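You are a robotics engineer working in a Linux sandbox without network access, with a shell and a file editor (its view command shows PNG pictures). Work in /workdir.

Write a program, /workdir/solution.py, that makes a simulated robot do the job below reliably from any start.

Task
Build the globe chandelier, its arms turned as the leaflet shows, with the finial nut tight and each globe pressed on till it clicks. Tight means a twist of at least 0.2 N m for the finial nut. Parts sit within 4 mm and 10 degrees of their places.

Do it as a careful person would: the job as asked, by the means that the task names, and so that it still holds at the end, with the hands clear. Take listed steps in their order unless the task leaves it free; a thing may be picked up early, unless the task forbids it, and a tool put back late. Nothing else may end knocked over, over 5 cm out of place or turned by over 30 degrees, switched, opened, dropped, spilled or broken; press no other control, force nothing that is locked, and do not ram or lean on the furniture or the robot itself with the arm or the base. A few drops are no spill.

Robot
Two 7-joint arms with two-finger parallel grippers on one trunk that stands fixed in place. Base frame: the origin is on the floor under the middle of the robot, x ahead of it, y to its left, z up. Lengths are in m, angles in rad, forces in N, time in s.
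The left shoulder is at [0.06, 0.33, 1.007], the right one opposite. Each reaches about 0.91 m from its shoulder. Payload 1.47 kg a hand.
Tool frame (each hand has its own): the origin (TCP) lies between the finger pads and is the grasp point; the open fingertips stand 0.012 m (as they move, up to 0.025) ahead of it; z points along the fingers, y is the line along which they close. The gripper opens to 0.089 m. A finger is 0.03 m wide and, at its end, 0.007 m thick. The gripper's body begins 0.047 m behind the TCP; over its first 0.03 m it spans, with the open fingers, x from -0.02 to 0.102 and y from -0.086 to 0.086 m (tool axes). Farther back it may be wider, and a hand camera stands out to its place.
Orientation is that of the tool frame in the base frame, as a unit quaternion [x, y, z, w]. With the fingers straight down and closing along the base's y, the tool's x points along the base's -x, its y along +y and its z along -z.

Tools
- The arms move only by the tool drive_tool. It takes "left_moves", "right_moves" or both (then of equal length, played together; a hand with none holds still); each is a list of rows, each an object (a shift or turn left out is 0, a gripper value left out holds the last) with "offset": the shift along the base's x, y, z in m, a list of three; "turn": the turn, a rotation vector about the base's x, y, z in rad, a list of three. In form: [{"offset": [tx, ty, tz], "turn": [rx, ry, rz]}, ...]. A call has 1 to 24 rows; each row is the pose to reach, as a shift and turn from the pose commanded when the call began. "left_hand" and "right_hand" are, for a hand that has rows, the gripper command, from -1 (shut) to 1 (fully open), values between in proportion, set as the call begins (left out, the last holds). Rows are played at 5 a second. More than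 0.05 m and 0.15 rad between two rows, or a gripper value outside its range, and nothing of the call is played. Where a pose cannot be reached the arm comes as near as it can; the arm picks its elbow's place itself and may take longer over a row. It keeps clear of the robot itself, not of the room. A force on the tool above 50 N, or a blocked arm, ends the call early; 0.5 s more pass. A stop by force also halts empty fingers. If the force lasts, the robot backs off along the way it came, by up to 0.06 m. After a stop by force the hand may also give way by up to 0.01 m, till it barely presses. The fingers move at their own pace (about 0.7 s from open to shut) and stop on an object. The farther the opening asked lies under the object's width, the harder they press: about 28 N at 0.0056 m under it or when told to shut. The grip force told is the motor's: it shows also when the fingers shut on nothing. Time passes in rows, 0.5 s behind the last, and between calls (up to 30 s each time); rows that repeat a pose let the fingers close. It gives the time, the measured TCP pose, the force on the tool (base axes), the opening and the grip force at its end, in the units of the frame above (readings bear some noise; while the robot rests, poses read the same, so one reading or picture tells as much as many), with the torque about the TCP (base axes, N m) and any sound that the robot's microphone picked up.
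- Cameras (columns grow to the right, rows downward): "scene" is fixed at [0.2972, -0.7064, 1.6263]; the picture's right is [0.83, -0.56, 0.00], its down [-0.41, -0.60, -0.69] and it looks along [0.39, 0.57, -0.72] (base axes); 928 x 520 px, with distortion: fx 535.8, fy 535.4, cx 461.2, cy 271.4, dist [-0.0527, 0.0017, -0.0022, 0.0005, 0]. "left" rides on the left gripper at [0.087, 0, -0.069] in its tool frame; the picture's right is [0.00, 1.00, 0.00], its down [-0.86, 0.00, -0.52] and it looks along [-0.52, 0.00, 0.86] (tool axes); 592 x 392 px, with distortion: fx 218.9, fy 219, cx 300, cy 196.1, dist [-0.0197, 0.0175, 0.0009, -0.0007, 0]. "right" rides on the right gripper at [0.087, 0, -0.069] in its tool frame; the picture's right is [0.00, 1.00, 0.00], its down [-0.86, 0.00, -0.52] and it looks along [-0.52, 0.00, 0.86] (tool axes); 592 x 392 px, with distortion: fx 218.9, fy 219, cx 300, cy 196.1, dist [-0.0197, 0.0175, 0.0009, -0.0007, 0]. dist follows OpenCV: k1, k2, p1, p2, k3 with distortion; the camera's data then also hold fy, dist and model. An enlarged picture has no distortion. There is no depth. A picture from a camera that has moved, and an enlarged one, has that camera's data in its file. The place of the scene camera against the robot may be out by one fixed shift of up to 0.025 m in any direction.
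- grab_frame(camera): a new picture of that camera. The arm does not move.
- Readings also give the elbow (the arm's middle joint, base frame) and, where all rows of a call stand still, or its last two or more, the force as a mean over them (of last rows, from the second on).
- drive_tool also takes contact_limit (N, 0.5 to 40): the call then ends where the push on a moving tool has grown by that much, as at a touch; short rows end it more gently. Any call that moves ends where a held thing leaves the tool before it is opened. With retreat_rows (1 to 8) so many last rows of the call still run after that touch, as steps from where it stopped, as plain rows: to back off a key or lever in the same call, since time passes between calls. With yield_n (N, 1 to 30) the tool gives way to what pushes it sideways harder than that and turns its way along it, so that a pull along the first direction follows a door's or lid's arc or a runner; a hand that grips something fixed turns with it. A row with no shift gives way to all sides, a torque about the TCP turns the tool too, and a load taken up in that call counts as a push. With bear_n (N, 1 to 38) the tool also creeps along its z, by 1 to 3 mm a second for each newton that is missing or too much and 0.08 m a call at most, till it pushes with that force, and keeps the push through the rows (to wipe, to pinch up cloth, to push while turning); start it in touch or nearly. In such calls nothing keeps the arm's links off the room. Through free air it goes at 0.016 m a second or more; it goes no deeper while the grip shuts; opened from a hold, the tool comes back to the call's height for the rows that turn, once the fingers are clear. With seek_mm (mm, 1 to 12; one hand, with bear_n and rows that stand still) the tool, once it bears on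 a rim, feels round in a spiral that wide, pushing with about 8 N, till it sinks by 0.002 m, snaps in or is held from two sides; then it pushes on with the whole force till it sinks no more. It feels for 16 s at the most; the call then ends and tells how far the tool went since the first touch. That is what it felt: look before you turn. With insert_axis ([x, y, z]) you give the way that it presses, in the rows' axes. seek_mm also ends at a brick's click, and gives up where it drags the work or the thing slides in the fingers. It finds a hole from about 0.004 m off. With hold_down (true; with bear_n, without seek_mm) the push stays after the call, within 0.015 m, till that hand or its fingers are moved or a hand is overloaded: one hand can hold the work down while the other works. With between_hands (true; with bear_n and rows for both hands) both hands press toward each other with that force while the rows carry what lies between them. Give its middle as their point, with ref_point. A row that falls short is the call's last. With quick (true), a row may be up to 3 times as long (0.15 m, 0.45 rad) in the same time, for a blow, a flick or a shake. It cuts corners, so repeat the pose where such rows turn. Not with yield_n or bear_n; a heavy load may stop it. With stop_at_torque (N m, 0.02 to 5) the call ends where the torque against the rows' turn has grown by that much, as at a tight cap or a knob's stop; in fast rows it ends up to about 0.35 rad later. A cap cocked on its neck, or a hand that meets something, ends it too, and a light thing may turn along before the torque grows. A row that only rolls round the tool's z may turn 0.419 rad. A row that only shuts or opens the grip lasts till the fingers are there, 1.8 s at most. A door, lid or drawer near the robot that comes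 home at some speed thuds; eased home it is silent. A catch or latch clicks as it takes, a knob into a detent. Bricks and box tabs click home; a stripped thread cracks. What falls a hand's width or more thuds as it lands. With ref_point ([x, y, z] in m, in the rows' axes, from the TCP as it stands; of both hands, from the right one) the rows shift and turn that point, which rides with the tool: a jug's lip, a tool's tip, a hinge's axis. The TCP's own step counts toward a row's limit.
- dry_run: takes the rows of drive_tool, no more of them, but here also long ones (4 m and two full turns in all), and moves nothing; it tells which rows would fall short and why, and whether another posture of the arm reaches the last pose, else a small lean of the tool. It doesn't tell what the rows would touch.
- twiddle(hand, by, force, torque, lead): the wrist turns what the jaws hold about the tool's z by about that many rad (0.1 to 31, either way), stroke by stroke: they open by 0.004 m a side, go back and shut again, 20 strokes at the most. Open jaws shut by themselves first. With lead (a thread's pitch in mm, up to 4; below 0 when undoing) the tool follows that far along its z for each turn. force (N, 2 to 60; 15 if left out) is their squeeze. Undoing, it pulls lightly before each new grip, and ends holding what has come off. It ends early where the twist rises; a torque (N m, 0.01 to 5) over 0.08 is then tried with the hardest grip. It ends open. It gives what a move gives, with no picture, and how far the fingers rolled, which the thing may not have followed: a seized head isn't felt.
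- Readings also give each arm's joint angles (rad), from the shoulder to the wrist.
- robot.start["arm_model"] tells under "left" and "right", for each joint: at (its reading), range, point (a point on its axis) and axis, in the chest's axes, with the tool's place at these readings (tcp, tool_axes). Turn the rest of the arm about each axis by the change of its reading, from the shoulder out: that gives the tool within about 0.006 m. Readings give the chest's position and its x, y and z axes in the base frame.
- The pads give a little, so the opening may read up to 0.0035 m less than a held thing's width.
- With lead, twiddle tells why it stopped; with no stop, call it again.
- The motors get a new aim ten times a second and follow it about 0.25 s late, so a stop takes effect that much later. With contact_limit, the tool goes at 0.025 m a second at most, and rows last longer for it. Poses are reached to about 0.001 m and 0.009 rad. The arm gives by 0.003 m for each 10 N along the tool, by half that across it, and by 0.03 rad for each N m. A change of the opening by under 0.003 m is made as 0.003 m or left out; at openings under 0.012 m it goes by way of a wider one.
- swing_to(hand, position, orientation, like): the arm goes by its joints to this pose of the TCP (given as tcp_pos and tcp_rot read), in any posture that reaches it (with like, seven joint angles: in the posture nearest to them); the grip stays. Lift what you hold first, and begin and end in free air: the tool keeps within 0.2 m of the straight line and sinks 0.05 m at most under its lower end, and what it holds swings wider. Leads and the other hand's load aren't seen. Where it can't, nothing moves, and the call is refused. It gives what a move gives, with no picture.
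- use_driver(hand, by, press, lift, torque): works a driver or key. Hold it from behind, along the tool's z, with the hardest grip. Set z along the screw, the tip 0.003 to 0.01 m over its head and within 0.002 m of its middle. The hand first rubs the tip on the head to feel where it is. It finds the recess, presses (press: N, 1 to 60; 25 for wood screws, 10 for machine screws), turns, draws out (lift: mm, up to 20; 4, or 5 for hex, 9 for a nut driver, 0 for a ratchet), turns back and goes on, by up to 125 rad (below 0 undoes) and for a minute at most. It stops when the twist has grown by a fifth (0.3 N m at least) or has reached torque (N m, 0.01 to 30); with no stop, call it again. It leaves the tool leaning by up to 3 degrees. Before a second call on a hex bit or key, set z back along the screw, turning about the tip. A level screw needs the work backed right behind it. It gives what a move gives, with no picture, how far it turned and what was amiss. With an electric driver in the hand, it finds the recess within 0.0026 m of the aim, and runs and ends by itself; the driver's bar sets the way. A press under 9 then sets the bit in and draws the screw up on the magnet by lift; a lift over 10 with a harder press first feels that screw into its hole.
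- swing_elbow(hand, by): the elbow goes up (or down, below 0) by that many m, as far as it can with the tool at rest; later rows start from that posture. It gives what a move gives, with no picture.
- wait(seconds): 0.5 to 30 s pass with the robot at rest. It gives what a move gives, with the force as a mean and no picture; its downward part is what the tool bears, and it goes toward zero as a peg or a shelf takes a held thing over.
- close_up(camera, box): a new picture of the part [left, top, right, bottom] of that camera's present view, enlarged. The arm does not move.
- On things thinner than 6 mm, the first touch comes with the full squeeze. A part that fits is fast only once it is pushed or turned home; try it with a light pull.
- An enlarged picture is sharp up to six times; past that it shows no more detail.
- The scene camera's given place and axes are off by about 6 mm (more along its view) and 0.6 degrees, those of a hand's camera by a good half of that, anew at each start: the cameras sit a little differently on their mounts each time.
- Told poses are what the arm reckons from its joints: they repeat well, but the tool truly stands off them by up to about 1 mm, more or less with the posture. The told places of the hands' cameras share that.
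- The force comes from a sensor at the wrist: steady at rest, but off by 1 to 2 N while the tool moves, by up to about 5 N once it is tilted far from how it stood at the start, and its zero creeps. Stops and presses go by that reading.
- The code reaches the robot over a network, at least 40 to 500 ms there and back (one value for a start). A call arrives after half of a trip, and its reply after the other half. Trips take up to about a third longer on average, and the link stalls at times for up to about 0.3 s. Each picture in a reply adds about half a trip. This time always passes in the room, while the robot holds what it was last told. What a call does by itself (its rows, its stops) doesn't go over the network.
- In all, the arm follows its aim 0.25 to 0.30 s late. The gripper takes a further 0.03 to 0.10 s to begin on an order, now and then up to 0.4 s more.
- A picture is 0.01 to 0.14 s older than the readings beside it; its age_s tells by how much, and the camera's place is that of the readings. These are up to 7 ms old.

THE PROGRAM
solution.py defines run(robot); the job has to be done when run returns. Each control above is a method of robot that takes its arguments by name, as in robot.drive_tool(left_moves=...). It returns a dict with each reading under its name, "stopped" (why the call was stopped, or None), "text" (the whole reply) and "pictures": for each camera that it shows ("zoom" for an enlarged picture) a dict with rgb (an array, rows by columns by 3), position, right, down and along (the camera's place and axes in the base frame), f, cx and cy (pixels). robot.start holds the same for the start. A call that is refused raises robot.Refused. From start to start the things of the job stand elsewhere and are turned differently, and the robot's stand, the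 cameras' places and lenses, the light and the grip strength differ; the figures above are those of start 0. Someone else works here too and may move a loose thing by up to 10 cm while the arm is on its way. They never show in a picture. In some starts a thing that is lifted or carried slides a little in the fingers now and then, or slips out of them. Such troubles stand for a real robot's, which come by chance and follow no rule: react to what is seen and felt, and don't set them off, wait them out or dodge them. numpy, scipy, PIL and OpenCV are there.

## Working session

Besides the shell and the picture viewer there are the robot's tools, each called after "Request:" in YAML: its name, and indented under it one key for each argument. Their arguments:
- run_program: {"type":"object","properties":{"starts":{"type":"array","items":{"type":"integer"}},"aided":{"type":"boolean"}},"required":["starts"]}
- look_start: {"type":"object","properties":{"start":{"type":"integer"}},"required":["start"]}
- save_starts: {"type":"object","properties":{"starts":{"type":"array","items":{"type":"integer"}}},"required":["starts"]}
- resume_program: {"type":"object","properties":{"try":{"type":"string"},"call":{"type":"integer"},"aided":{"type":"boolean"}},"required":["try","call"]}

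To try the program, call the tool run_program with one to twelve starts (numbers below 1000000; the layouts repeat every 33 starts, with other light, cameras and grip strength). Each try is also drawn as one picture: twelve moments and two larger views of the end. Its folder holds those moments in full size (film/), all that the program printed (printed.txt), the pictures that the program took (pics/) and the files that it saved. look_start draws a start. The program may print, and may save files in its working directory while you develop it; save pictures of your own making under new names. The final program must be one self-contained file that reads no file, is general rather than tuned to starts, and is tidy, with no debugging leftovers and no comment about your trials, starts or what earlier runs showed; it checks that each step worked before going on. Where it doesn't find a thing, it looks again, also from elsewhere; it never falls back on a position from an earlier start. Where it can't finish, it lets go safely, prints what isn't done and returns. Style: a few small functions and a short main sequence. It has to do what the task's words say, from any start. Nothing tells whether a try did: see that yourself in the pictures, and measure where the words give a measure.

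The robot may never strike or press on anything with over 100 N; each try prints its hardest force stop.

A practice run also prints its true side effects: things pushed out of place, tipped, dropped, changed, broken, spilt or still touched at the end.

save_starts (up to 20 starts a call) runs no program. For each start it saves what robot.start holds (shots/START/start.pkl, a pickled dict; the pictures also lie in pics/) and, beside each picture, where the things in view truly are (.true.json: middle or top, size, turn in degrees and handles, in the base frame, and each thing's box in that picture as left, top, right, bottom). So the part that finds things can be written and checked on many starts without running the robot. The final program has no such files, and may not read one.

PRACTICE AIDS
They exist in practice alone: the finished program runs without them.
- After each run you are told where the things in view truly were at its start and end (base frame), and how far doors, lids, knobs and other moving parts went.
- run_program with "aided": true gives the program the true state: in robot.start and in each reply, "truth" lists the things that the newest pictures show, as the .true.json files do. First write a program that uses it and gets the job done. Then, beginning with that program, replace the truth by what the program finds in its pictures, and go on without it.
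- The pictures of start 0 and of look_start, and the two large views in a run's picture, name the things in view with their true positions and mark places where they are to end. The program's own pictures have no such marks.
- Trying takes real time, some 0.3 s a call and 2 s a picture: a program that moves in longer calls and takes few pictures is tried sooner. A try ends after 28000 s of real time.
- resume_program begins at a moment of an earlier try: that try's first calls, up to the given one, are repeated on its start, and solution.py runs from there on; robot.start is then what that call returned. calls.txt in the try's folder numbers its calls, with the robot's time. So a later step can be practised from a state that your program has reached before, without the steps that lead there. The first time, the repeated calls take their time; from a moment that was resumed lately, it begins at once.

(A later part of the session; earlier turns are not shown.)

```bash
cd /workdir && cat -n src/d_steps.py
```

```text
     1	# ---------------------------------------------------------------- the chandelier
     2	
     3	SPOT = pose((0.57, -0.05, TABLE), 100 * DEG * UP)     # where both hands reach it; x along the long arm
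     4	
     5	
     6	class Chandelier:
     7	    """The stem's pose and the parts that are on it, each with its pose on the stem."""
     8	
     9	    def __init__(self):
    10	        self.place, self.parts = None, []
    11	        self.clicked = set()        # numbers of the globes that have clicked home
    12	
    13	    def globes(self):
    14	        return [self.place @ seat for part, seat in self.parts if part is GLOBE]
    15	
    16	    def model(self, whole=False):
    17	        """The stem with all that is on it, or only with the hubs, sleeves and nut."""
    18	        stacked = STACK[:len(self.parts)]
    19	        top = max([0.06] + [seat[2, 3] + part.height for part, seat in stacked])
    20	        added = [moved(piece, seat) for part, seat in (self.parts if whole else stacked)
    21	                 for piece in (hub_shape() if part.reach and not whole else part.shape)]
    22	        return replace(STEM, shape=stem_shape(top * 1000) + added, play=(0, 12 * DEG))
    23	
    24	    def pieces(self):
    25	        return [] if self.place is None else [moved(piece, self.place) for piece in self.model(whole=True).shape]
    26	
    27	    def undone(self):
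    28	        missing = [f"putting on the {part.name}" for part, _ in (STACK + GLOBES)[len(self.parts):]]
    29	        return missing + [f"pressing on globe {k + 1}" for k in range(len(GLOBES)) if k not in self.clicked]
    30	
    31	    def stands_at(self, place):
    32	        self.place = pose((*place[:2, 3], TABLE), bearing(place[:3, 0]) * UP)
    33	
    34	    def sight(self, hand, part, seat):
    35	        """Measure where a part's seat is, as this hand sees it from here."""
    36	        if part is GLOBE:
    37	            socket = raised(self.place @ seat, -SOCKET.height)
    38	            return raised(hand.measure(SOCKET, socket, (0.012, 0.012), (0.008, 0.008, 0.001)), SOCKET.height)
    39	        stem = hand.measure(self.model(), self.place, (0.008, 0.008), (0.003, 0.003, 0.0007, 0, 0, 1.5 * DEG))
    40	        self.stands_at(stem)
    41	        return stem @ seat
    42	
    43	
    44	# ---------------------------------------------------------------- finding and picking up
    45	
    46	def lookouts(hand, part):
    47	    """Tool poses from which to look over the table, the most promising first."""
    48	    stands = [(0.6, 0.33, 20), (0.6, 0.04, 0), (0.6, 0.5, 45), (0.62, 0.33, 110), (0.55, 0.3, 180)]
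    49	    return [tool_pose((x, y * hand.sign, 1.03), yaw * DEG * hand.sign) for x, y, yaw in stands[part is STEM:]]
    50	
    51	
    52	def locate(hand, part, guess, slack):
    53	    """Measure a loose part that stands within `slack` of a guess."""
    54	    height, yaw = part.play
    55	    return hand.measure(part, guess, (slack, slack, height, 0, 0, yaw), (slack, slack, height + 0.0015, 0, 0, 3 * yaw))
    56	
    57	
    58	def find(hand, part, chandelier):
    59	    """Look for a loose part.  Returns its pose and a map of the room round it."""
    60	    hand.release()
    61	    for lookout in lookouts(hand, part):
    62	        hand.travel(lookout)
    63	        view = hand.overview(chandelier.pieces())
    64	        guesses = spot(view, part)
    65	        if part is GLOBE:       # first those that the finished arms would overhang
    66	            guesses.sort(key=lambda guess: norm((guess - chandelier.place)[:2, 3]))
    67	        for guess in guesses:
    68	            with suppress(Trouble):
    69	                place = locate(hand, part, guess, 0.018)
    70	                return place, room_plan(view, part, place)
    71	    raise Trouble(f"the {part.name} is nowhere to be seen")
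    72	
    73	
    74	def grip_pose(part, place, lean=0.0):
    75	    """The tool pose that holds a part; the camera lies on the side of the part's -x."""
    76	    x, z = part.grip
    77	    return backed(place @ tool_pose((x, 0, z - 0.012 + 0.011 * abs(np.sin(lean))), 0, lean), 0.012)
    78	
    79	
    80	def turned_for_room(part, place, yaws, room, chandelier):
    81	    """The pose of a round part, turned to the first of the yaws that leaves the gripper most room."""
    82	    fingers = block((-0.015, 0, 0.015), np.outer((-1, 1), part.opening / 2 + np.array([0.004, 0.014])).ravel(), (0,))
    83	    obstacles = np.vstack(chandelier.pieces())
    84	
    85	    def freedom(option):
    86	        return (np.minimum(room_at(room, moved(fingers, option)), 0.02).mean()
    87	                + min(clearance(grip_pose(part, option), obstacles), 0.01))
    88	
    89	    return max((pose(place[:3, 3], yaw * UP) for yaw in yaws), key=freedom)
    90	
    91	
    92	def way_out(part, place, chandelier):
    93	    """The level shift that takes a part out from under the chandelier."""
    94	    above = KDTree(np.vstack(chandelier.pieces())[:, :2])
    95	    away = heading(bearing((place - chandelier.place)[:3, 3]))
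    96	    points = moved(np.vstack(part.shape), place)
    97	    shifts = (shift for shift in np.arange(0, 0.06, 0.005) if above.query((points + shift * away)[:, :2])[0].min() > 0.012)
    98	    return next(shifts, 0) * away
    99	
   100	
   101	def take(hand, part, place, chandelier, lean=0.0):
   102	    """Come down on a part, shut the fingers on it and lift it clear."""
   103	    hand.release(part.opening)
   104	    hand.travel(pose(0.02 * place[:3, 0]) @ backed(grip_pose(part, place, lean), 0.08))
   105	    place = locate(hand, part, place, 0.008)
   106	    grasp = grip_pose(part, place, lean)
   107	    hand.go(backed(grasp, 0.05))
   108	    if not hand.move(grasp, contact_limit=5):
   109	        hand.grip(0)
   110	        hand.load, hand.hold = part, inv(hand.place) @ place
   111	        hand.source = pose(way_out(part, place, chandelier) * bool(part.reach)) @ hand.place
   112	    for height in (0.006, 0.08):
   113	        if hand.holds():
   114	            hand.move(raised(hand.source, height), step=0.015)
   115	    if not hand.holds():
   116	        hand.release(part.opening)
   117	        hand.go(backed(grasp, 0.08))
   118	        raise Trouble(f"the {part.name} is not in the fingers")
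   119	
   120	
   121	def set_down(hand, tool, height=TRAVEL):
   122	    """Carry the held part at this height to a tool pose at which it stands on the table, and let go."""
   123	    hand.travel(raised(tool, 0.03), height)
   124	    hand.move(raised(tool, -0.003), step=0.003, contact_limit=3)
   125	    hand.release(hand.load.opening)
   126	    hand.go(backed(hand.place, 0.08))
   127	
   128	
   129	def fetch(hand, part, place, room, chandelier):
   130	    """Bring a part that lies too far out for an upright grip to a free place nearer by."""
   131	    if part.reach:
   132	        part, place = replace(part, grip=(0, 0.0275), radius=0.016, opening=0.055), place @ pose(rotation=np.pi * UP)
   133	    else:
   134	        yaws = bearing(hand.shoulder - place[:3, 3]) + np.array([0, -20, 20, -40, 40]) * DEG
   135	        place = turned_for_room(part, place, yaws, room, chandelier)
   136	    spine = np.outer(np.linspace(-1, 1, 15) * part.reach, place[:3, 0])
   137	    clear = np.minimum(room_at(room, PLAN[..., None, :] + spine).min(-1), 0.055)
   138	    cost = norm(PLAN - place[:3, 3], axis=-1) - 20 * clear + (hand.distance(PLAN) > 0.67) * 10
   139	    take(hand, part, place, chandelier, -30 * DEG)
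   140	    way = (PLAN.reshape(-1, 3)[cost.argmin()] - place[:3, 3])
   141	    set_down(hand, pose(way) @ hand.source, hand.place[2, 3])
   142	
   143	
   144	def ways_to_grip(part, place, room, chandelier):
   145	    """Poses that the part may be taken to have for a grip, as it looks the same in each; the best first."""
   146	    if part.reach:
   147	        ends = (place, place @ pose(rotation=np.pi * UP))
   148	        return [end for end in ends if clearance(grip_pose(part, end), np.vstack(chandelier.pieces())) > 0]
   149	    yaws = (90, 60, 30) if part is GLOBE else (-90, -75, -60, -45, -30, 90, 75, 60, 45, 30)     # away from the leaflet
   150	    return [turned_for_room(part, place, np.array(yaws) * DEG, room, chandelier)]
   151	
   152	
   153	def pick_up(hand, part, chandelier):
   154	    for _ in range(3):
   155	        place, room = find(hand, part, chandelier)
   156	        for option in ways_to_grip(part, place, room, chandelier):
   157	            if hand.distance(grip_pose(part, option)[:3, 3]) < 0.7:
   158	                return take(hand, part, option, chandelier)
   159	        fetch(hand, part, place, room, chandelier)
   160	    raise Trouble(f"the {part.name} is out of reach")
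   161	
   162	
   163	# ---------------------------------------------------------------- the stem
   164	
   165	def bring_stem(hand, chandelier):
   166	    """Slide the stem, which is too heavy to lift, to where both hands reach all of it."""
   167	    stem, _ = find(hand, STEM, chandelier)
   168	    stem = pose(stem[:3, 3], (wrap(bearing(stem[:3, 0]) - 85 * DEG, 60 * DEG) + 85 * DEG) * UP)
   169	    by_flats = tool_pose(0.11 * UP, -90 * DEG, 50 * DEG)
   170	    hand.release(STEM.opening)
   171	    hand.travel(backed(stem @ by_flats, 0.1))
   172	    grasp = locate(hand, replace(STEM, play=(0, 5 * DEG)), stem, 0.008) @ by_flats
   173	    hand.go(backed(grasp, 0.06))
   174	    unloaded = hand.force[2]
   175	    if not hand.move(grasp, contact_limit=6):
   176	        hand.grip(0)
   177	    if abs(hand.gap - 0.0145) < 0.003:
   178	        lift = 0.0
   179	        while unloaded - hand.force[2] < 9 and lift < 0.015:        # bear part of its weight
   180	            hand.nudge(0.0015)
   181	            lift += 0.0015
   182	        hand.move(raised(SPOT @ by_flats, hand.place[2, 3] - TABLE - by_flats[2, 3]), step=0.008)
   183	        hand.nudge(-lift)
   184	    hand.release(STEM.opening)
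   185	    hand.go(backed(hand.place, 0.08))
   186	    chandelier.stands_at(locate(hand, chandelier.model(), SPOT, 0.012))
   187	
   188	
   189	def survey(hand, chandelier):
   190	    """Find the chandelier anew, as it may have been moved."""
   191	    for lookout in lookouts(hand, STEM):
   192	        hand.travel(lookout)
   193	        guesses = [pose(guess[:3, 3] - chandelier.place[:3, 3]) for guess in spot(hand.overview([]), STEM)]
   194	        for shift in [pose()] + guesses:
   195	            with suppress(Trouble):
   196	                return chandelier.stands_at(locate(hand, chandelier.model(True), shift @ chandelier.place, 0.018))
   197	    raise Trouble("the stem is nowhere to be seen")
   198	
   199	
   200	def calibrate(hand, chandelier):
   201	    """Find how the camera sits on the hand by rolling the wrist above the bare stem."""
   202	    stem, views = chandelier.place, []
   203	    outward = bearing(stem[:3, 3] - hand.shoulder)
   204	    position = stem[:3, 3] + (TRAVEL - TABLE) * UP - 0.04 * heading(outward)
   205	    hand.release()
   206	    for twist in (45, 135, 225, 315):
   207	        hand.travel(tool_pose(position, outward + twist * DEG * hand.sign))
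   208	        views += hand.close_ups(STEM, stem, 0.008)
   209	    spread = [0.005, 0.005, 0, 0.003, 0.003, 0.1] + [0.003] * 3 + [0.007] * 3
   210	    x, _ = refine(views, STEM.shape[:1], stem, np.zeros(12), spread, (10, 6, 3, 2))
   211	    x, matches = refine(views, STEM.shape, stem, x, spread, (8, 5, 3, 2, 1.5, 1.5))
   212	    if np.percentile(matches, 30) < MATCH:
   213	        raise Trouble("the stem is not where it stood")
   214	    hand.fix = hand.fix + x[6:]
   215	    chandelier.stands_at(stem @ pose(x[:3], x[3:6]))
   216	    hand.park()
   217	
   218	
   219	# ---------------------------------------------------------------- mounting the parts
   220	
   221	def check_hold(hand):
   222	    """Measure how the part sits in the fingers, where it may have slid and, if it is an arm, sagged."""
   223	    part, swivel = hand.load, 0 if hand.load is GLOBE else DEG
   224	    span = (0.005, 0, 0.006, 0, 2 * DEG) if part.reach else (0.005, 0.002, 0.006)
   225	    spread = (0.003, 0.0007, 0.003, 0.5 * swivel, 3 * swivel, 0.5 * DEG if part.reach else 0)
   226	    pivot, best, best_match = pose((part.grip[0], 0, 0.006)), None, MATCH
   227	    views = hand.close_ups(part, hand.place @ hand.hold, 0.012)
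   228	    for sag in (0, 3, 6, 9) if part.reach else (0,):
   229	        guess = hand.place @ hand.hold @ pivot @ pose(rotation=(0, sag * DEG, 0)) @ inv(pivot)
   230	        place, match = fit(views, part.shape, guess, span, spread)
   231	        if match > best_match:
   232	            best, best_match = place, match
   233	    if best is None or not hand.holds():
   234	        raise Trouble(f"the {part.name} does not sit right in the fingers")
   235	    hand.hold = inv(hand.place) @ best
   236	
   237	
   238	def look_past_load(hand, hover):
   239	    """Carry the part near its hovering pose, to where it doesn't hide what lies under that."""
   240	    tool = hover @ inv(hand.hold)
   241	    yaw = attitude(tool)[1]
   242	    sides = (0.045, -0.045) if hand.load.reach else (0,)
   243	    spots = [hover[:3, 3] + 0.03 * heading(yaw) + side * heading(yaw + np.pi / 2) for side in sides]
   244	    hand.travel(tool_pose((*min(spots, key=hand.distance)[:2], tool[2, 3] + 0.012), yaw))
   245	
   246	
   247	def lower(hand, hover, depth):
   248	    """Lower the held part from its hovering pose onto its peg, giving way sideways where it catches."""
   249	    part, start, reached, stalls = hand.load, hover @ inv(hand.hold), 0.0, 0
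   250	    hand.go(start)
   251	    free = hand.force
   252	    while reached < depth - 0.002 and stalls < (3 if reached < part.entry else 1) and hand.holds():
   253	        if stalls:
   254	            hand.move(pose(np.clip((hand.force - free) * 0.0005, -0.001, 0.001) * (1, 1, 0)) @ hand.aim)
   255	        hand.move(raised(hand.aim, reached - depth), step=0.004, contact_limit=6)
   256	        before, reached = reached, start[2, 3] - hand.place[2, 3]
   257	        stalls = stalls + 1 if reached < before + 0.001 else 0
   258	    if reached < part.entry:
   259	        hand.go(start, step=0.005)
   260	        raise Trouble(f"the {part.name} did not go on")
   261	
   262	
   263	def start_thread(hand):
   264	    """Turn the nut back and then on under a light push, and try with a light pull whether it has caught."""
   265	    middle = (hand.place @ hand.hold - hand.place)[:3, 3]
   266	    angles = np.append(np.arange(0.3, 1, 0.3), np.arange(0.6, -3.1, -0.3))
   267	    hand.drive([{"turn": [0, 0, angle]} for angle in angles], ref_point=list(middle), bear_n=3)
   268	    height = hand.place[2, 3]
   269	    hand.nudge(0.006)
   270	    if hand.place[2, 3] - height > 0.002 or not hand.holds():
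   271	        raise Trouble("the finial nut has not caught its thread")
   272	    hand.nudge(-0.004)
   273	
   274	
   275	def tighten(hand):
   276	    """Screw the nut down till the twist rises to 0.35 N m."""
   277	    axis = hand.place[:2, 3]
   278	    for _ in range(6):
   279	        if "torque" in (hand.order("twiddle", hand=hand.side, by=31, force=15, torque=0.35, lead=1.25) or ""):
   280	            return
   281	        if hand.gap < 2 * NUT.radius - 0.004:
   282	            break
   283	        hand.go(tool_pose((*axis, hand.place[2, 3]), attitude(hand.place)[1]))
   284	    raise Trouble("the finial nut does not get tight")
   285	
   286	
   287	def put_on(hand, chandelier, part, seat):
   288	    """Bring the held part down on its seat and let go."""
   289	    rise = 0.022 if part is GLOBE else 0.195 - seat[2, 3]       # 5 mm above the peg or the stem's tip
   290	    hand.clicked = False
   291	    look_past_load(hand, raised(chandelier.place @ seat, rise))
   292	    hover = raised(chandelier.sight(hand, part, seat), rise)
   293	    check_hold(hand)
   294	    lower(hand, hover, min(rise + 0.002, 0.082 if part is SLEEVE else 1))      # deeper, the palm would meet the stem
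   295	    if part is NUT:
   296	        start_thread(hand)
   297	        tighten(hand)
   298	    hand.release(part.opening)
   299	
   300	
   301	def seen_on_seat(hand, chandelier, part, seat):
   302	    """Look, from two sides if need be, whether the part is on its seat; if so, note that."""
   303	    place, yaw = chandelier.place @ seat, 4 * DEG if part.reach else 0
   304	    slack = 0.01 if part is GLOBE else 0.002
   305	    for roll in (0, 40 * DEG):
   306	        with suppress(Trouble):
   307	            hand.travel(hand.aloft(raised(grip_pose(part, place), 0.07) @ pose(rotation=-roll * hand.sign * UP)))
   308	            found = hand.measure(part, place, (slack, slack * (not yaw), 0.006, 0, 0, yaw), (slack, slack, 0.005, 0, 0, yaw))
   309	            if abs(found[2, 3] - place[2, 3]) < (0.008 if part is GLOBE else 0.0035):
   310	                chandelier.parts.append((part, inv(chandelier.place) @ raised(found, place[2, 3] - found[2, 3])))
   311	                return True
   312	    return False
   313	
   314	
   315	def mount(hand, chandelier, part, seat):
   316	    """Put a part on the chandelier; one that is lost on the way is looked for again."""
   317	    if part is GLOBE and abs(wrap(hand.twist(grip_pose(part, chandelier.place @ seat)))) < 25 * DEG:
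   318	        seat = seat @ pose(rotation=45 * DEG * hand.sign * UP)
   319	    if not hand.load:
   320	        pick_up(hand, part, chandelier)
   321	    try:
   322	        put_on(hand, chandelier, part, seat)
   323	    except Trouble:
   324	        if hand.holds() or part is NUT or norm((hand.place - chandelier.place @ seat)[:2, 3]) > 0.15:
   325	            raise
   326	        hand.release(part.opening)      # it left the fingers, maybe onto its peg
   327	    if not seen_on_seat(hand, chandelier, part, seat):
   328	        raise Trouble(f"the {part.name} is not on its seat")
   329	    if part is GLOBE and hand.clicked:
   330	        chandelier.clicked.add(len(chandelier.globes()) - 1)
   331	    hand.park()
   332	
   333	
   334	# ---------------------------------------------------------------- pressing the globes on
   335	
   336	def touch_globe(hand, globe):
   337	    """Rest the shut fingertips on top of a globe."""
   338	    tool = raised(grip_pose(GLOBE, globe), GLOBE.height + 0.025 - GLOBE.grip[1])
   339	    hand.release(0)
   340	    hand.travel(raised(tool, 0.015))
   341	    if not hand.move(raised(tool, -0.008), step=0.002, contact_limit=3):
   342	        raise Trouble("there is no globe under the fingers")
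   343	
   344	
   345	def press_globe(hand, chandelier, number):
   346	    """Push on the globe under the fingertips till it clicks, then ease off to a light push."""
   347	    rest, height, pushed, hand.clicked = hand.force[2], hand.place[2, 3], 0.0, number in chandelier.clicked
   348	    while not hand.clicked and hand.force[2] - rest < 38 and height - hand.place[2, 3] < 0.006 and pushed < 0.05:
   349	        hand.nudge(-0.002)
   350	        pushed += 0.002
   351	    hand.nudge(pushed - 0.006)
   352	    if not hand.clicked:
   353	        raise Trouble(f"globe {number + 1} does not click")
   354	    chandelier.clicked.add(number)
   355	
   356	
   357	def press_pair(right, chandelier, left):
   358	    """Press on the long arm's globes; each hand holds its end down, or the chandelier would tip."""
   359	    try:
   360	        for hand, globe in zip((left, right), chandelier.globes()):
   361	            touch_globe(hand, globe)
   362	        left.nudge(-0.004)
   363	        press_globe(right, chandelier, 1)
   364	        press_globe(left, chandelier, 0)
   365	    finally:
   366	        for hand in (left, right):
   367	            hand.nudge(0.02)
   368	        left.park()
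   369	
   370	
   371	def press_single(hand, chandelier, number):
   372	    if number not in chandelier.clicked:
   373	        touch_globe(hand, chandelier.globes()[number])
   374	        press_globe(hand, chandelier, number)
   375	        hand.nudge(0.015)
   376	
   377	
   378	# ---------------------------------------------------------------- the job
   379	
   380	def stand_clear(hand, keep_load=False):
   381	    """Put back what the hand holds, unless it is to keep it, and park it."""
   382	    if hand.holds() and not keep_load:
   383	        set_down(hand, hand.source)
   384	    elif hand.load and not hand.holds():
   385	        hand.release(hand.load.opening)
   386	    hand.park()
   387	
   388	
   389	def persist(step, hand, chandelier, *arguments):
   390	    """Try a step several times; after every second failure, put the part back and look at things afresh."""
   391	    for attempt in range(7):
   392	        try:
   393	            return step(hand, chandelier, *arguments)
   394	        except Trouble as trouble:
   395	            print(f"Trying again: {trouble}.")
   396	            with suppress(Trouble):
   397	                stand_clear(hand, keep_load=attempt % 2 == 0)
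   398	                if attempt % 2 and chandelier.place is not None:
   399	                    survey(hand, chandelier)
   400	    return step(hand, chandelier, *arguments)
   401	
   402	
   403	def run(robot):
   404	    left, right, chandelier = Hand(robot, "left"), Hand(robot, "right"), Chandelier()
   405	    try:
   406	        for hand in (right, left):
   407	            hand.park()
   408	        persist(bring_stem, left, chandelier)
   409	        for hand in (left, right):
   410	            persist(calibrate, hand, chandelier)
   411	        for part, seat in STACK + GLOBES:
   412	            persist(mount, left if part.reach else right, chandelier, part, seat)
   413	        persist(press_pair, right, chandelier, left)
   414	        for number in range(2, len(GLOBES)):
   415	            persist(press_single, right, chandelier, number)
   416	        print("The chandelier is built.")
   417	    except Trouble as trouble:
   418	        print(f"Stopped: {trouble}. Not done: {', '.join(chandelier.undone())}.")
   419	    for hand in (left, right):
   420	        with suppress(Trouble):
   421	            stand_clear(hand)
```

```bash
cd /workdir && cat dev/wrap.py dev/lg.sh dev/build.sh dev/margins.py; ls; ls tries | tail -30
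```

```text
# ---- development wrapper
import builtins, pickle, time as _time, sys as _sys, traceback as _tb
np.set_printoptions(precision=4, suppress=True, linewidth=250)
_log = open('log.txt', 'w'); _fits = open('fits.pkl', 'wb'); _st = {'n': 0, 't': 0, 'truth': []}
def _L(*a): builtins.print('%d %.0fs' % (_st['n'], _st['t']), *a, file=_log, flush=True)
def print(*a):
    _L('PRINT', *a); builtins.print('%d %.0fs' % (_st['n'], _st['t']), *[('%.4f' % x if isinstance(x, float) else str(x)[:90]) for x in a])
def _txt(p):
    r = Rotation.from_matrix(p[:3, :3]); y = bearing(p[:3, 0]); l = np.degrees(Rotation.from_matrix(turn(-y * UP) @ p[:3, :3]).as_rotvec())
    return '(%.4f %.4f %.4f y%.1f r%.1f p%.1f)' % (*p[:3, 3], y / DEG, l[0], l[1])
class _Proxy:
    def __init__(s, r): s._r = r; s.start = r.start; s.Refused = r.Refused
    def __getattr__(s, name):
        f = getattr(s._r, name)
        def call(**k):
            _st['n'] += 1
            try: r = f(**k)
            except s.Refused as e: _L('REFUSED', name, e); raise
            _st['t'] = r.get('time_s', _st['t'])
            if r.get('pictures'):
                _st['truth'] = r.get('truth', [])
                for p in r['pictures'].values(): p['id'] = _st['n']
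            else:
                h = k.get('hand') or ('left' if 'left_moves' in k else 'right'); c = _sys._getframe(1); cs = []
                while c and c.f_code.co_name not in ('persist', 'run'):
                    if c.f_code.co_name not in ('order', 'drive', 'move', 'go', 'nudge'): cs.append(c.f_code.co_name)
                    c = c.f_back
                T = pose(r[h + '_tcp_pos'], Rotation.from_quat(r[h + '_tcp_rot']).as_rotvec()); l, y = attitude(T)
                ex = {a: b for a, b in r.items() if not a.startswith(('left_', 'right_', 'chest', 'text', 'truth', 'pictures', 'time_s', 'stopped', 'arm_model')) and 'joints allow' not in a}
                _L(' ', h[0], '<'.join(cs[:2]), T[:3, 3], 'y%.0f l%.1f' % (y / DEG, norm(l) / DEG), 'F', r[h + '_contact_force'], 'T', r[h + '_ft_torque'], 'g', r[h + '_finger_gap'], 'q %.1f %.1f %.1f' % tuple(np.array(r[h + '_joint angles'])[[0, 1, 6]]),
                   ('STOP ' + r['stopped'][:130]) if r['stopped'] else '', str(ex)[:260] if ex else '')
            return r
        return call
_fit, _refine, _spot, _run = fit, refine, spot, run
def _dump(kind, views, *a):
    pickle.dump((kind, [({k: v for k, v in w.picture.items() if k != 'rgb'}, w.fix, cv2.imencode('.png', w.hidden)[1]) for w in views], *a), _fits); _fits.flush()
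def fit(views, shape, place, span, spread):
    out = _fit(views, shape, place, span, spread); p, q = out; c = _sys._getframe(1); part = c.f_locals['part']
    while c.f_code.co_name in ('measure', 'locate'): c = c.f_back
    who = c.f_code.co_name; key = {'long arm': 'long', 'medium arm': 'medium', 'short arm': 'short', 'finial nut': 'nut'}.get(part.name, part.name)
    _dump('fit', views, (part.name, who), [p.astype('f') for p in shape], place, span, spread, out)
    ts = [t for t in _st['truth'] if key in t['name']]; tr = ''
    if ts:
        t = min(ts, key=lambda t: norm(np.array(t['centre']) - p[:3, 3])); tr = 'truth %s z%.3f y%.0f t%s' % (t['centre'][:2], t['foot_top_z'][0], t['yaw'], t['tilt'])
    _L('FIT', who, part.name, [v.picture['id'] for v in views], _txt(p), 'q%.2f' % q, 'FAIL' if q < MATCH else '', 'd', ((inv(place) @ p)[:3, 3] * 1000).round(1), tr); return out
def refine(views, shape, place, x, spread, widths=(5, 3, 2, 1.5, 1.5)):
    out = _refine(views, shape, place, x, spread, widths)
    if len(spread) == 12:
        _dump('cal', views, ('stem', 'cal'), [p.astype('f') for p in shape], place, x, spread, out)
        _L('CAL', [v.picture['id'] for v in views][:1], (out[0] * np.tile(np.repeat([1000, 1 / DEG], 3), 2)).round(2), np.round(out[1], 2))
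    return out
def spot(view, part):
    out = _spot(view, part); _dump('spot', [view], (part.name, 'spot'), out); _L('SPOT', part.name, ['%.3f %.3f %.0f' % (*p[:2, 3], bearing(p[:3, 0]) / DEG) for p in out]); return out
def run(robot):
    try: _run(_Proxy(robot))
    except Exception: _L(_tb.format_exc()); raise
#!/bin/bash
# lg.sh run from to [width]
d=$(ls -d /workdir/runs/$1* | tail -1)
awk -v a=$2 -v b=$3 '$1>=a && $1<=b' $d/log.txt | sed -e 's/stopped in row \([0-9]*\) ([a-z]* hand): /r\1 /; s/the force on the tool changed by as much as was asked.*/touch/; s/out of reach, approached as far as the arm can/OOR/; s/, /,/g; s/  */ /g' | cut -c1-${4:-230}
#!/bin/bash
# build.sh [dev]
cd /workdir; cat src/*.py > solution.py; [ "$1" = dev ] && cat dev/wrap.py >> solution.py; python -m py_compile solution.py && wc -l solution.py
import sys,glob,re,collections,numpy as np
Q=collections.defaultdict(list)
for d in sorted(glob.glob('/workdir/runs/%s_start*'%sys.argv[1]),key=lambda s:int(s.split('start')[-1])):
    L=open(d+'/log.txt').read().splitlines(); s=d.split('start')[-1]
    F=lambda l:np.array(eval(re.search(r' F (\[.*?\])',l).group(1)))
    P=lambda l:np.array(re.search(r'\[([-\d. ]+)\] y',l).group(1).split(),float)
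    clicks=[(l.split()[3][:7],F(L[i-1])[2] if ' F ' in L[i-1] else 0,F(l)[2]) for i,l in enumerate(L) if 'snap' in l]
    th=[l for l in L if ' start_thread' in l]; tw=[float(re.search(r"rolled': ([-\d.]+)",l).group(1)) for l in L if 'fingers rolled' in l]
    heard=collections.Counter(re.search(r"heard': '([^']*)",l).group(1)+':'+l.split()[3].split('<')[0] for l in L if 'heard' in l and 'snap' not in l)
    print(s,'click',' '.join('%s%.0f'%('' if c[0].startswith('press') else c[0],max(c[1:])) for c in clicks),'| pull',' '.join('%.1f/%.1fN'%((P(b)-P(a))[2]*1000,F(b)[2]) for a,b in zip(th,th[1:]) if F(b)[2]<F(a)[2]-1 or P(b)[2]-P(a)[2]>.001),'| rolled %.0f'%sum(tw),'| maxF %.0f'%max(np.linalg.norm(F(l)) for l in L if ' F [' in l and 'press' not in l),dict(heard), 'OOR',sum('out of reach' in l for l in L))
    best={}
    for l in L:
        m=re.match(r'(\d+) \d+s FIT (\w+) ([a-z ]+) \[.* q([\d.]+)',l)
        if m: k=(m.group(2),m.group(3)); best[k,m.group(1)]=max(best.get((k,m.group(1)),0),float(m.group(4)))
    for (k,n),q in best.items(): Q[k].append((q,s,n))
for k,v in sorted(Q.items()):
    v.sort(); print('%-28s n%3d med %.2f low'%(' '.join(k),len(v),v[len(v)//2][0]),' '.join('%.2f(%s:%s)'%x for x in v[:5] if x[0]<.7))
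__pycache__
dev
fits.pkl
log.txt
pics
runs
shots
solution.py
src
start0ls: cannot access 'tries': No such file or directory
```

```bash
cd /workdir && python dev/margins.py 017 2>&1 | cut -c1-260 | head -60
```

```text
3 click 16 18 19 18 19 17 | pull 0.0/-5.7N | rolled 34 | maxF 16 {} OOR 0
12 click 18 21 16 20 16 17 | pull 0.1/-6.8N | rolled 34 | maxF 15 {} OOR 0
15 click 16 19 19 19 17 20 | pull 0.2/-7.3N | rolled 39 | maxF 15 {} OOR 0
16 click  | pull  | rolled 0 | maxF 19 {} OOR 0
17 click 16 18 18 18 20 19 | pull 0.0/-5.3N | rolled 34 | maxF 13 {'thud:travel': 1} OOR 0
18 click 18 16 20 19 17 21 | pull 0.1/-7.3N | rolled 34 | maxF 15 {} OOR 0
19 click 16 20 19 20 19 20 | pull 0.0/-5.1N | rolled 36 | maxF 15 {} OOR 0
34 click 18 15 20 18 18 19 | pull 0.1/-5.7N | rolled 46 | maxF 15 {} OOR 0
39 click 19 19 19 20 19 19 | pull 0.0/-5.8N | rolled 35 | maxF 14 {} OOR 0
47 click 16 17 20 20 20 18 | pull 0.1/-8.1N | rolled 38 | maxF 14 {} OOR 4
bring_stem stem              n 20 med 0.80 low 
check_hold finial nut        n  9 med 0.94 low 
check_hold globe             n 54 med 0.99 low 
check_hold long arm          n 10 med 0.82 low 
check_hold medium arm        n 10 med 0.79 low 
check_hold short arm         n 10 med 0.83 low 
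check_hold sleeve            n 20 med 1.00 low 
find finial nut              n 12 med 1.00 low 
find globe                   n 71 med 1.00 low 0.21(34:388) 0.22(18:391) 0.25(12:387) 0.26(17:419) 0.26(19:347)
find long arm                n 16 med 0.88 low 0.03(19:69) 0.09(18:67) 0.32(19:71) 0.34(18:69)
find medium arm              n 12 med 0.93 low 
find short arm               n 54 med 0.31 low 0.05(16:285) 0.07(16:262) 0.11(16:375) 0.13(16:327) 0.13(16:342)
find sleeve                  n 20 med 0.99 low 
find stem                    n 10 med 0.84 low 0.68(34:9)
seen_on_seat finial nut      n  9 med 0.89 low 
seen_on_seat globe           n 54 med 1.00 low 
seen_on_seat long arm        n 10 med 0.67 low 0.61(17:153) 0.61(39:90) 0.63(34:95) 0.66(16:98) 0.66(3:95)
seen_on_seat medium arm      n 10 med 0.74 low 
seen_on_seat short arm       n 11 med 0.88 low 0.14(16:236) 0.30(16:239)
seen_on_seat sleeve          n 20 med 0.79 low 
sight socket                 n 54 med 0.96 low 
sight stem                   n 60 med 0.89 low 0.12(16:231)
survey stem                  n 15 med 0.24 low 0.00(16:248) 0.00(16:250) 0.00(16:307) 0.00(16:309) 0.20(16:246)
take finial nut              n 12 med 1.00 low 
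take globe                   n 54 med 1.00 low 
take long arm                n 12 med 0.91 low 
take medium arm              n 12 med 0.91 low 
take short arm               n 26 med 0.86 low 
take sleeve                  n 20 med 0.99 low 
```

```bash
cd /workdir && dev/lg.sh 017_start16 205 245 250
```

```text
205 332s l travel<look_past_load [0.5772 0.2341 1.0147] y13 l0.5 F [1.0,0.2,-2.2] T [-0.03,0.26,-0.01] g 0.012 q 0.1 0.2 -2.7 
206 335s l travel<look_past_load [0.5701 0.0107 1.0152] y41 l0.3 F [0.8,-0.5,-1.1] T [0.04,0.2,-0.01] g 0.012 q 0.4 0.5 -1.8 
207 336s l travel<look_past_load [0.5696 0.011 0.9754] y41 l0.3 F [0.5,-0.1,-1.4] T [-0.02,0.14,-0.01] g 0.012 q 0.4 0.5 -1.8 
209 336s FIT sight stem [208,209] (0.5780 -0.0435 0.7402 y100.4 r0.0 p-0.0) q0.83 d [-1.2 -1.4 0.2] truth [0.577,-0.042] z0.740 y-79 t0
211 336s FIT check_hold short arm [210,211] (0.6009 0.0376 0.9438 y41.2 r-0.0 p3.5) q0.84 d [-1.3 -0.6 -4.3] truth [0.602,0.039] z0.936 y41 t4
211 336s FIT check_hold short arm [210,211] (0.6009 0.0376 0.9438 y41.2 r-0.0 p3.5) q0.84 d [-0.8 -0.6 -2.1] truth [0.602,0.039] z0.936 y41 t4
211 336s FIT check_hold short arm [210,211] (0.6009 0.0376 0.9438 y41.2 r-0.0 p3.5) q0.85 d [-0.5 -0.6 0. ] truth [0.602,0.039] z0.936 y41 t4
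211 336s FIT check_hold short arm [210,211] (0.6008 0.0375 0.9362 y41.2 r-0.1 p7.4) q0.36 FAIL d [ 0.8 -0.5 -5.4] truth [0.602,0.039] z0.936 y41 t4
212 340s l lower<put_on [ 0.545 -0.0708 0.964 ] y40 l3.7 F [0.9,-0.4,-1.7] T [0.03,0.2,0.0] g 0.012 q 0.6 0.6 -1.7 
213 342s l lower<put_on [ 0.5439 -0.0711 0.941 ] y41 l4.1 F [0.5,-1.4,-2.9] T [0.19,-0.06,0.2] g 0.012 q 0.6 0.6 -1.6 STOP r8 touch
214 344s l lower<put_on [ 0.5439 -0.0711 0.9409] y41 l4.2 F [-0.1,-0.2,-0.6] T [0.06,0.13,0.0] g 0.012 q 0.6 0.6 -1.6 STOP r3 touch
215 345s l lower<put_on [ 0.5437 -0.0711 0.9408] y40 l4.3 F [-0.5,-2.3,-0.4] T [0.09,0.06,0.2] g 0.012 q 0.6 0.6 -1.6 
216 346s l lower<put_on [ 0.5437 -0.0712 0.9392] y41 l4.6 F [0.8,-2.6,-2.8] T [0.21,-0.03,0.26] g 0.012 q 0.6 0.6 -1.6 STOP r3 touch
217 348s l lower<put_on [ 0.5436 -0.0712 0.9388] y41 l4.7 F [0.1,-0.7,-1.0] T [0.06,0.12,0.03] g 0.012 q 0.6 0.6 -1.6 STOP r3 touch
218 349s l lower<put_on [ 0.5436 -0.0711 0.9388] y41 l4.6 F [0.3,-2.7,-2.2] T [0.21,-0.1,0.26] g 0.012 q 0.6 0.6 -1.6 
219 350s l lower<put_on [ 0.5436 -0.0713 0.9378] y41 l4.7 F [0.6,-0.6,-1.9] T [0.2,0.03,0.02] g 0.012 q 0.6 0.6 -1.6 STOP r3 touch
220 352s l lower<put_on [ 0.5436 -0.0713 0.9373] y41 l4.7 F [0.4,-0.6,-1.5] T [0.25,0.0,-0.01] g 0.012 q 0.6 0.6 -1.6 STOP r3 touch
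221 353s l lower<put_on [ 0.5438 -0.0712 0.9374] y41 l4.3 F [0.4,-0.7,-2.2] T [0.27,-0.08,0.23] g 0.012 q 0.6 0.6 -1.6 
222 354s l lower<put_on [ 0.5437 -0.0711 0.9373] y41 l4.2 F [0.2,-0.1,-0.3] T [0.22,0.01,0.04] g 0.012 q 0.6 0.6 -1.6 STOP r3 touch
223 355s l lower<put_on [ 0.5438 -0.0711 0.9373] y40 l4.2 F [0.4,-0.5,-0.1] T [0.23,-0.06,0.24] g 0.012 q 0.6 0.6 -1.6 
224 356s l lower<put_on [ 0.5436 -0.0711 0.9366] y41 l4.2 F [1.0,-0.7,-1.4] T [0.22,-0.03,0.03] g 0.012 q 0.6 0.6 -1.6 STOP r3 touch
225 358s l lower<put_on [ 0.5436 -0.0704 0.9606] y39 l2.9 F [1.8,0.5,-18.8] T [0.04,0.15,0.0] g 0.012 q 0.6 0.6 -1.7 
225 358s PRINT Trying again: the short arm did not go on.
226 360s l travel<park [ 0.5445 -0.0706 1.0173] y39 l3.1 F [0.7,0.4,-0.6] T [-0.07,0.17,0.04] g 0.0 q 0.6 0.6 -1.7 
227 361s l travel<park [ 0.5436 -0.0675 1.0183] y39 l2.6 F [0.6,0.4,0.1] T [-0.05,0.1,-0.03] g 0.0 q 0.6 0.6 -1.7 STOP r1 the held thing left the tool; the commanded pose is now the measured one 
228 363s l travel<look_past_load [0.5713 0.0092 1.0145] y40 l0.0 F [1.1,-0.2,0.3] T [0.04,0.16,-0.01] g 0.0 q 0.4 0.5 -1.8 
229 364s l travel<look_past_load [0.5726 0.0101 0.9762] y40 l0.0 F [1.3,-0.3,0.6] T [0.06,0.19,-0.02] g 0.0 q 0.4 0.5 -1.8 
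231 364s FIT sight stem [230,231] (0.5835 -0.0341 0.7402 y100.3 r0.0 p0.0) q0.12 FAIL d [ 8.2 -7.1 0.2] truth [0.529,-0.082] z0.740 y-79 t0
232 367s l grip<release [0.5722 0.0097 0.9757] y40 l0.0 F [1.3,-0.2,0.3] T [0.03,0.2,-0.01] g 0.036 q 0.4 0.5 -1.8 
233 369s l travel<seen_on_seat [0.5724 0.0109 1.0153] y40 l0.0 F [1.0,-0.2,0.2] T [0.04,0.15,-0.02] g 0.036 q 0.4 0.5 -1.8 
234 370s l travel<seen_on_seat [ 0.5464 -0.0701 1.0149] y40 l0.1 F [1.0,0.0,0.3] T [0.0,0.16,-0.02] g 0.036 q 0.5 0.6 -1.7 
236 370s FIT seen_on_seat short arm [235,236] (0.5756 -0.0444 0.8978 y37.7 r-0.0 p-0.0) q0.14 FAIL d [-2.4 0.9 -2.2] truth [0.529,-0.082] z0.900 y41 t0
237 374s l travel<seen_on_seat [ 0.546 -0.0704 1.0158] y80 l0.2 F [1.0,-0.1,0.4] T [0.02,0.15,-0.01] g 0.036 q 0.6 0.6 -1.0 
239 374s FIT seen_on_seat short arm [238,239] (0.5793 -0.0395 0.9022 y41.5 r0.0 p0.0) q0.30 FAIL d [3.6 2.1 2.2] truth [0.529,-0.082] z0.900 y41 t0
239 374s PRINT Trying again: the short arm is not on its seat.
240 378s l travel<park [0.4598 0.3603 1.0296] y45 l0.0 F [0.8,-0.4,-0.1] T [0.08,0.12,-0.01] g 0.036 q 0.1 -0.3 -2.4 
241 381s l travel<survey [0.6004 0.0401 1.0301] y-0 l0.4 F [1.3,0.4,1.2] T [-0.04,0.19,-0.02] g 0.036 q 0.5 0.5 -2.6 
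242 381s SPOT stem ['0.610 -0.098 0']
244 381s FIT survey stem [243,244] (0.5978 -0.0372 0.7400 y89.0 r0.0 p0.0) q0.21 FAIL d [ 2.6 -20.6 -0. ] truth [0.529,-0.082] z0.740 y-79 t0
```

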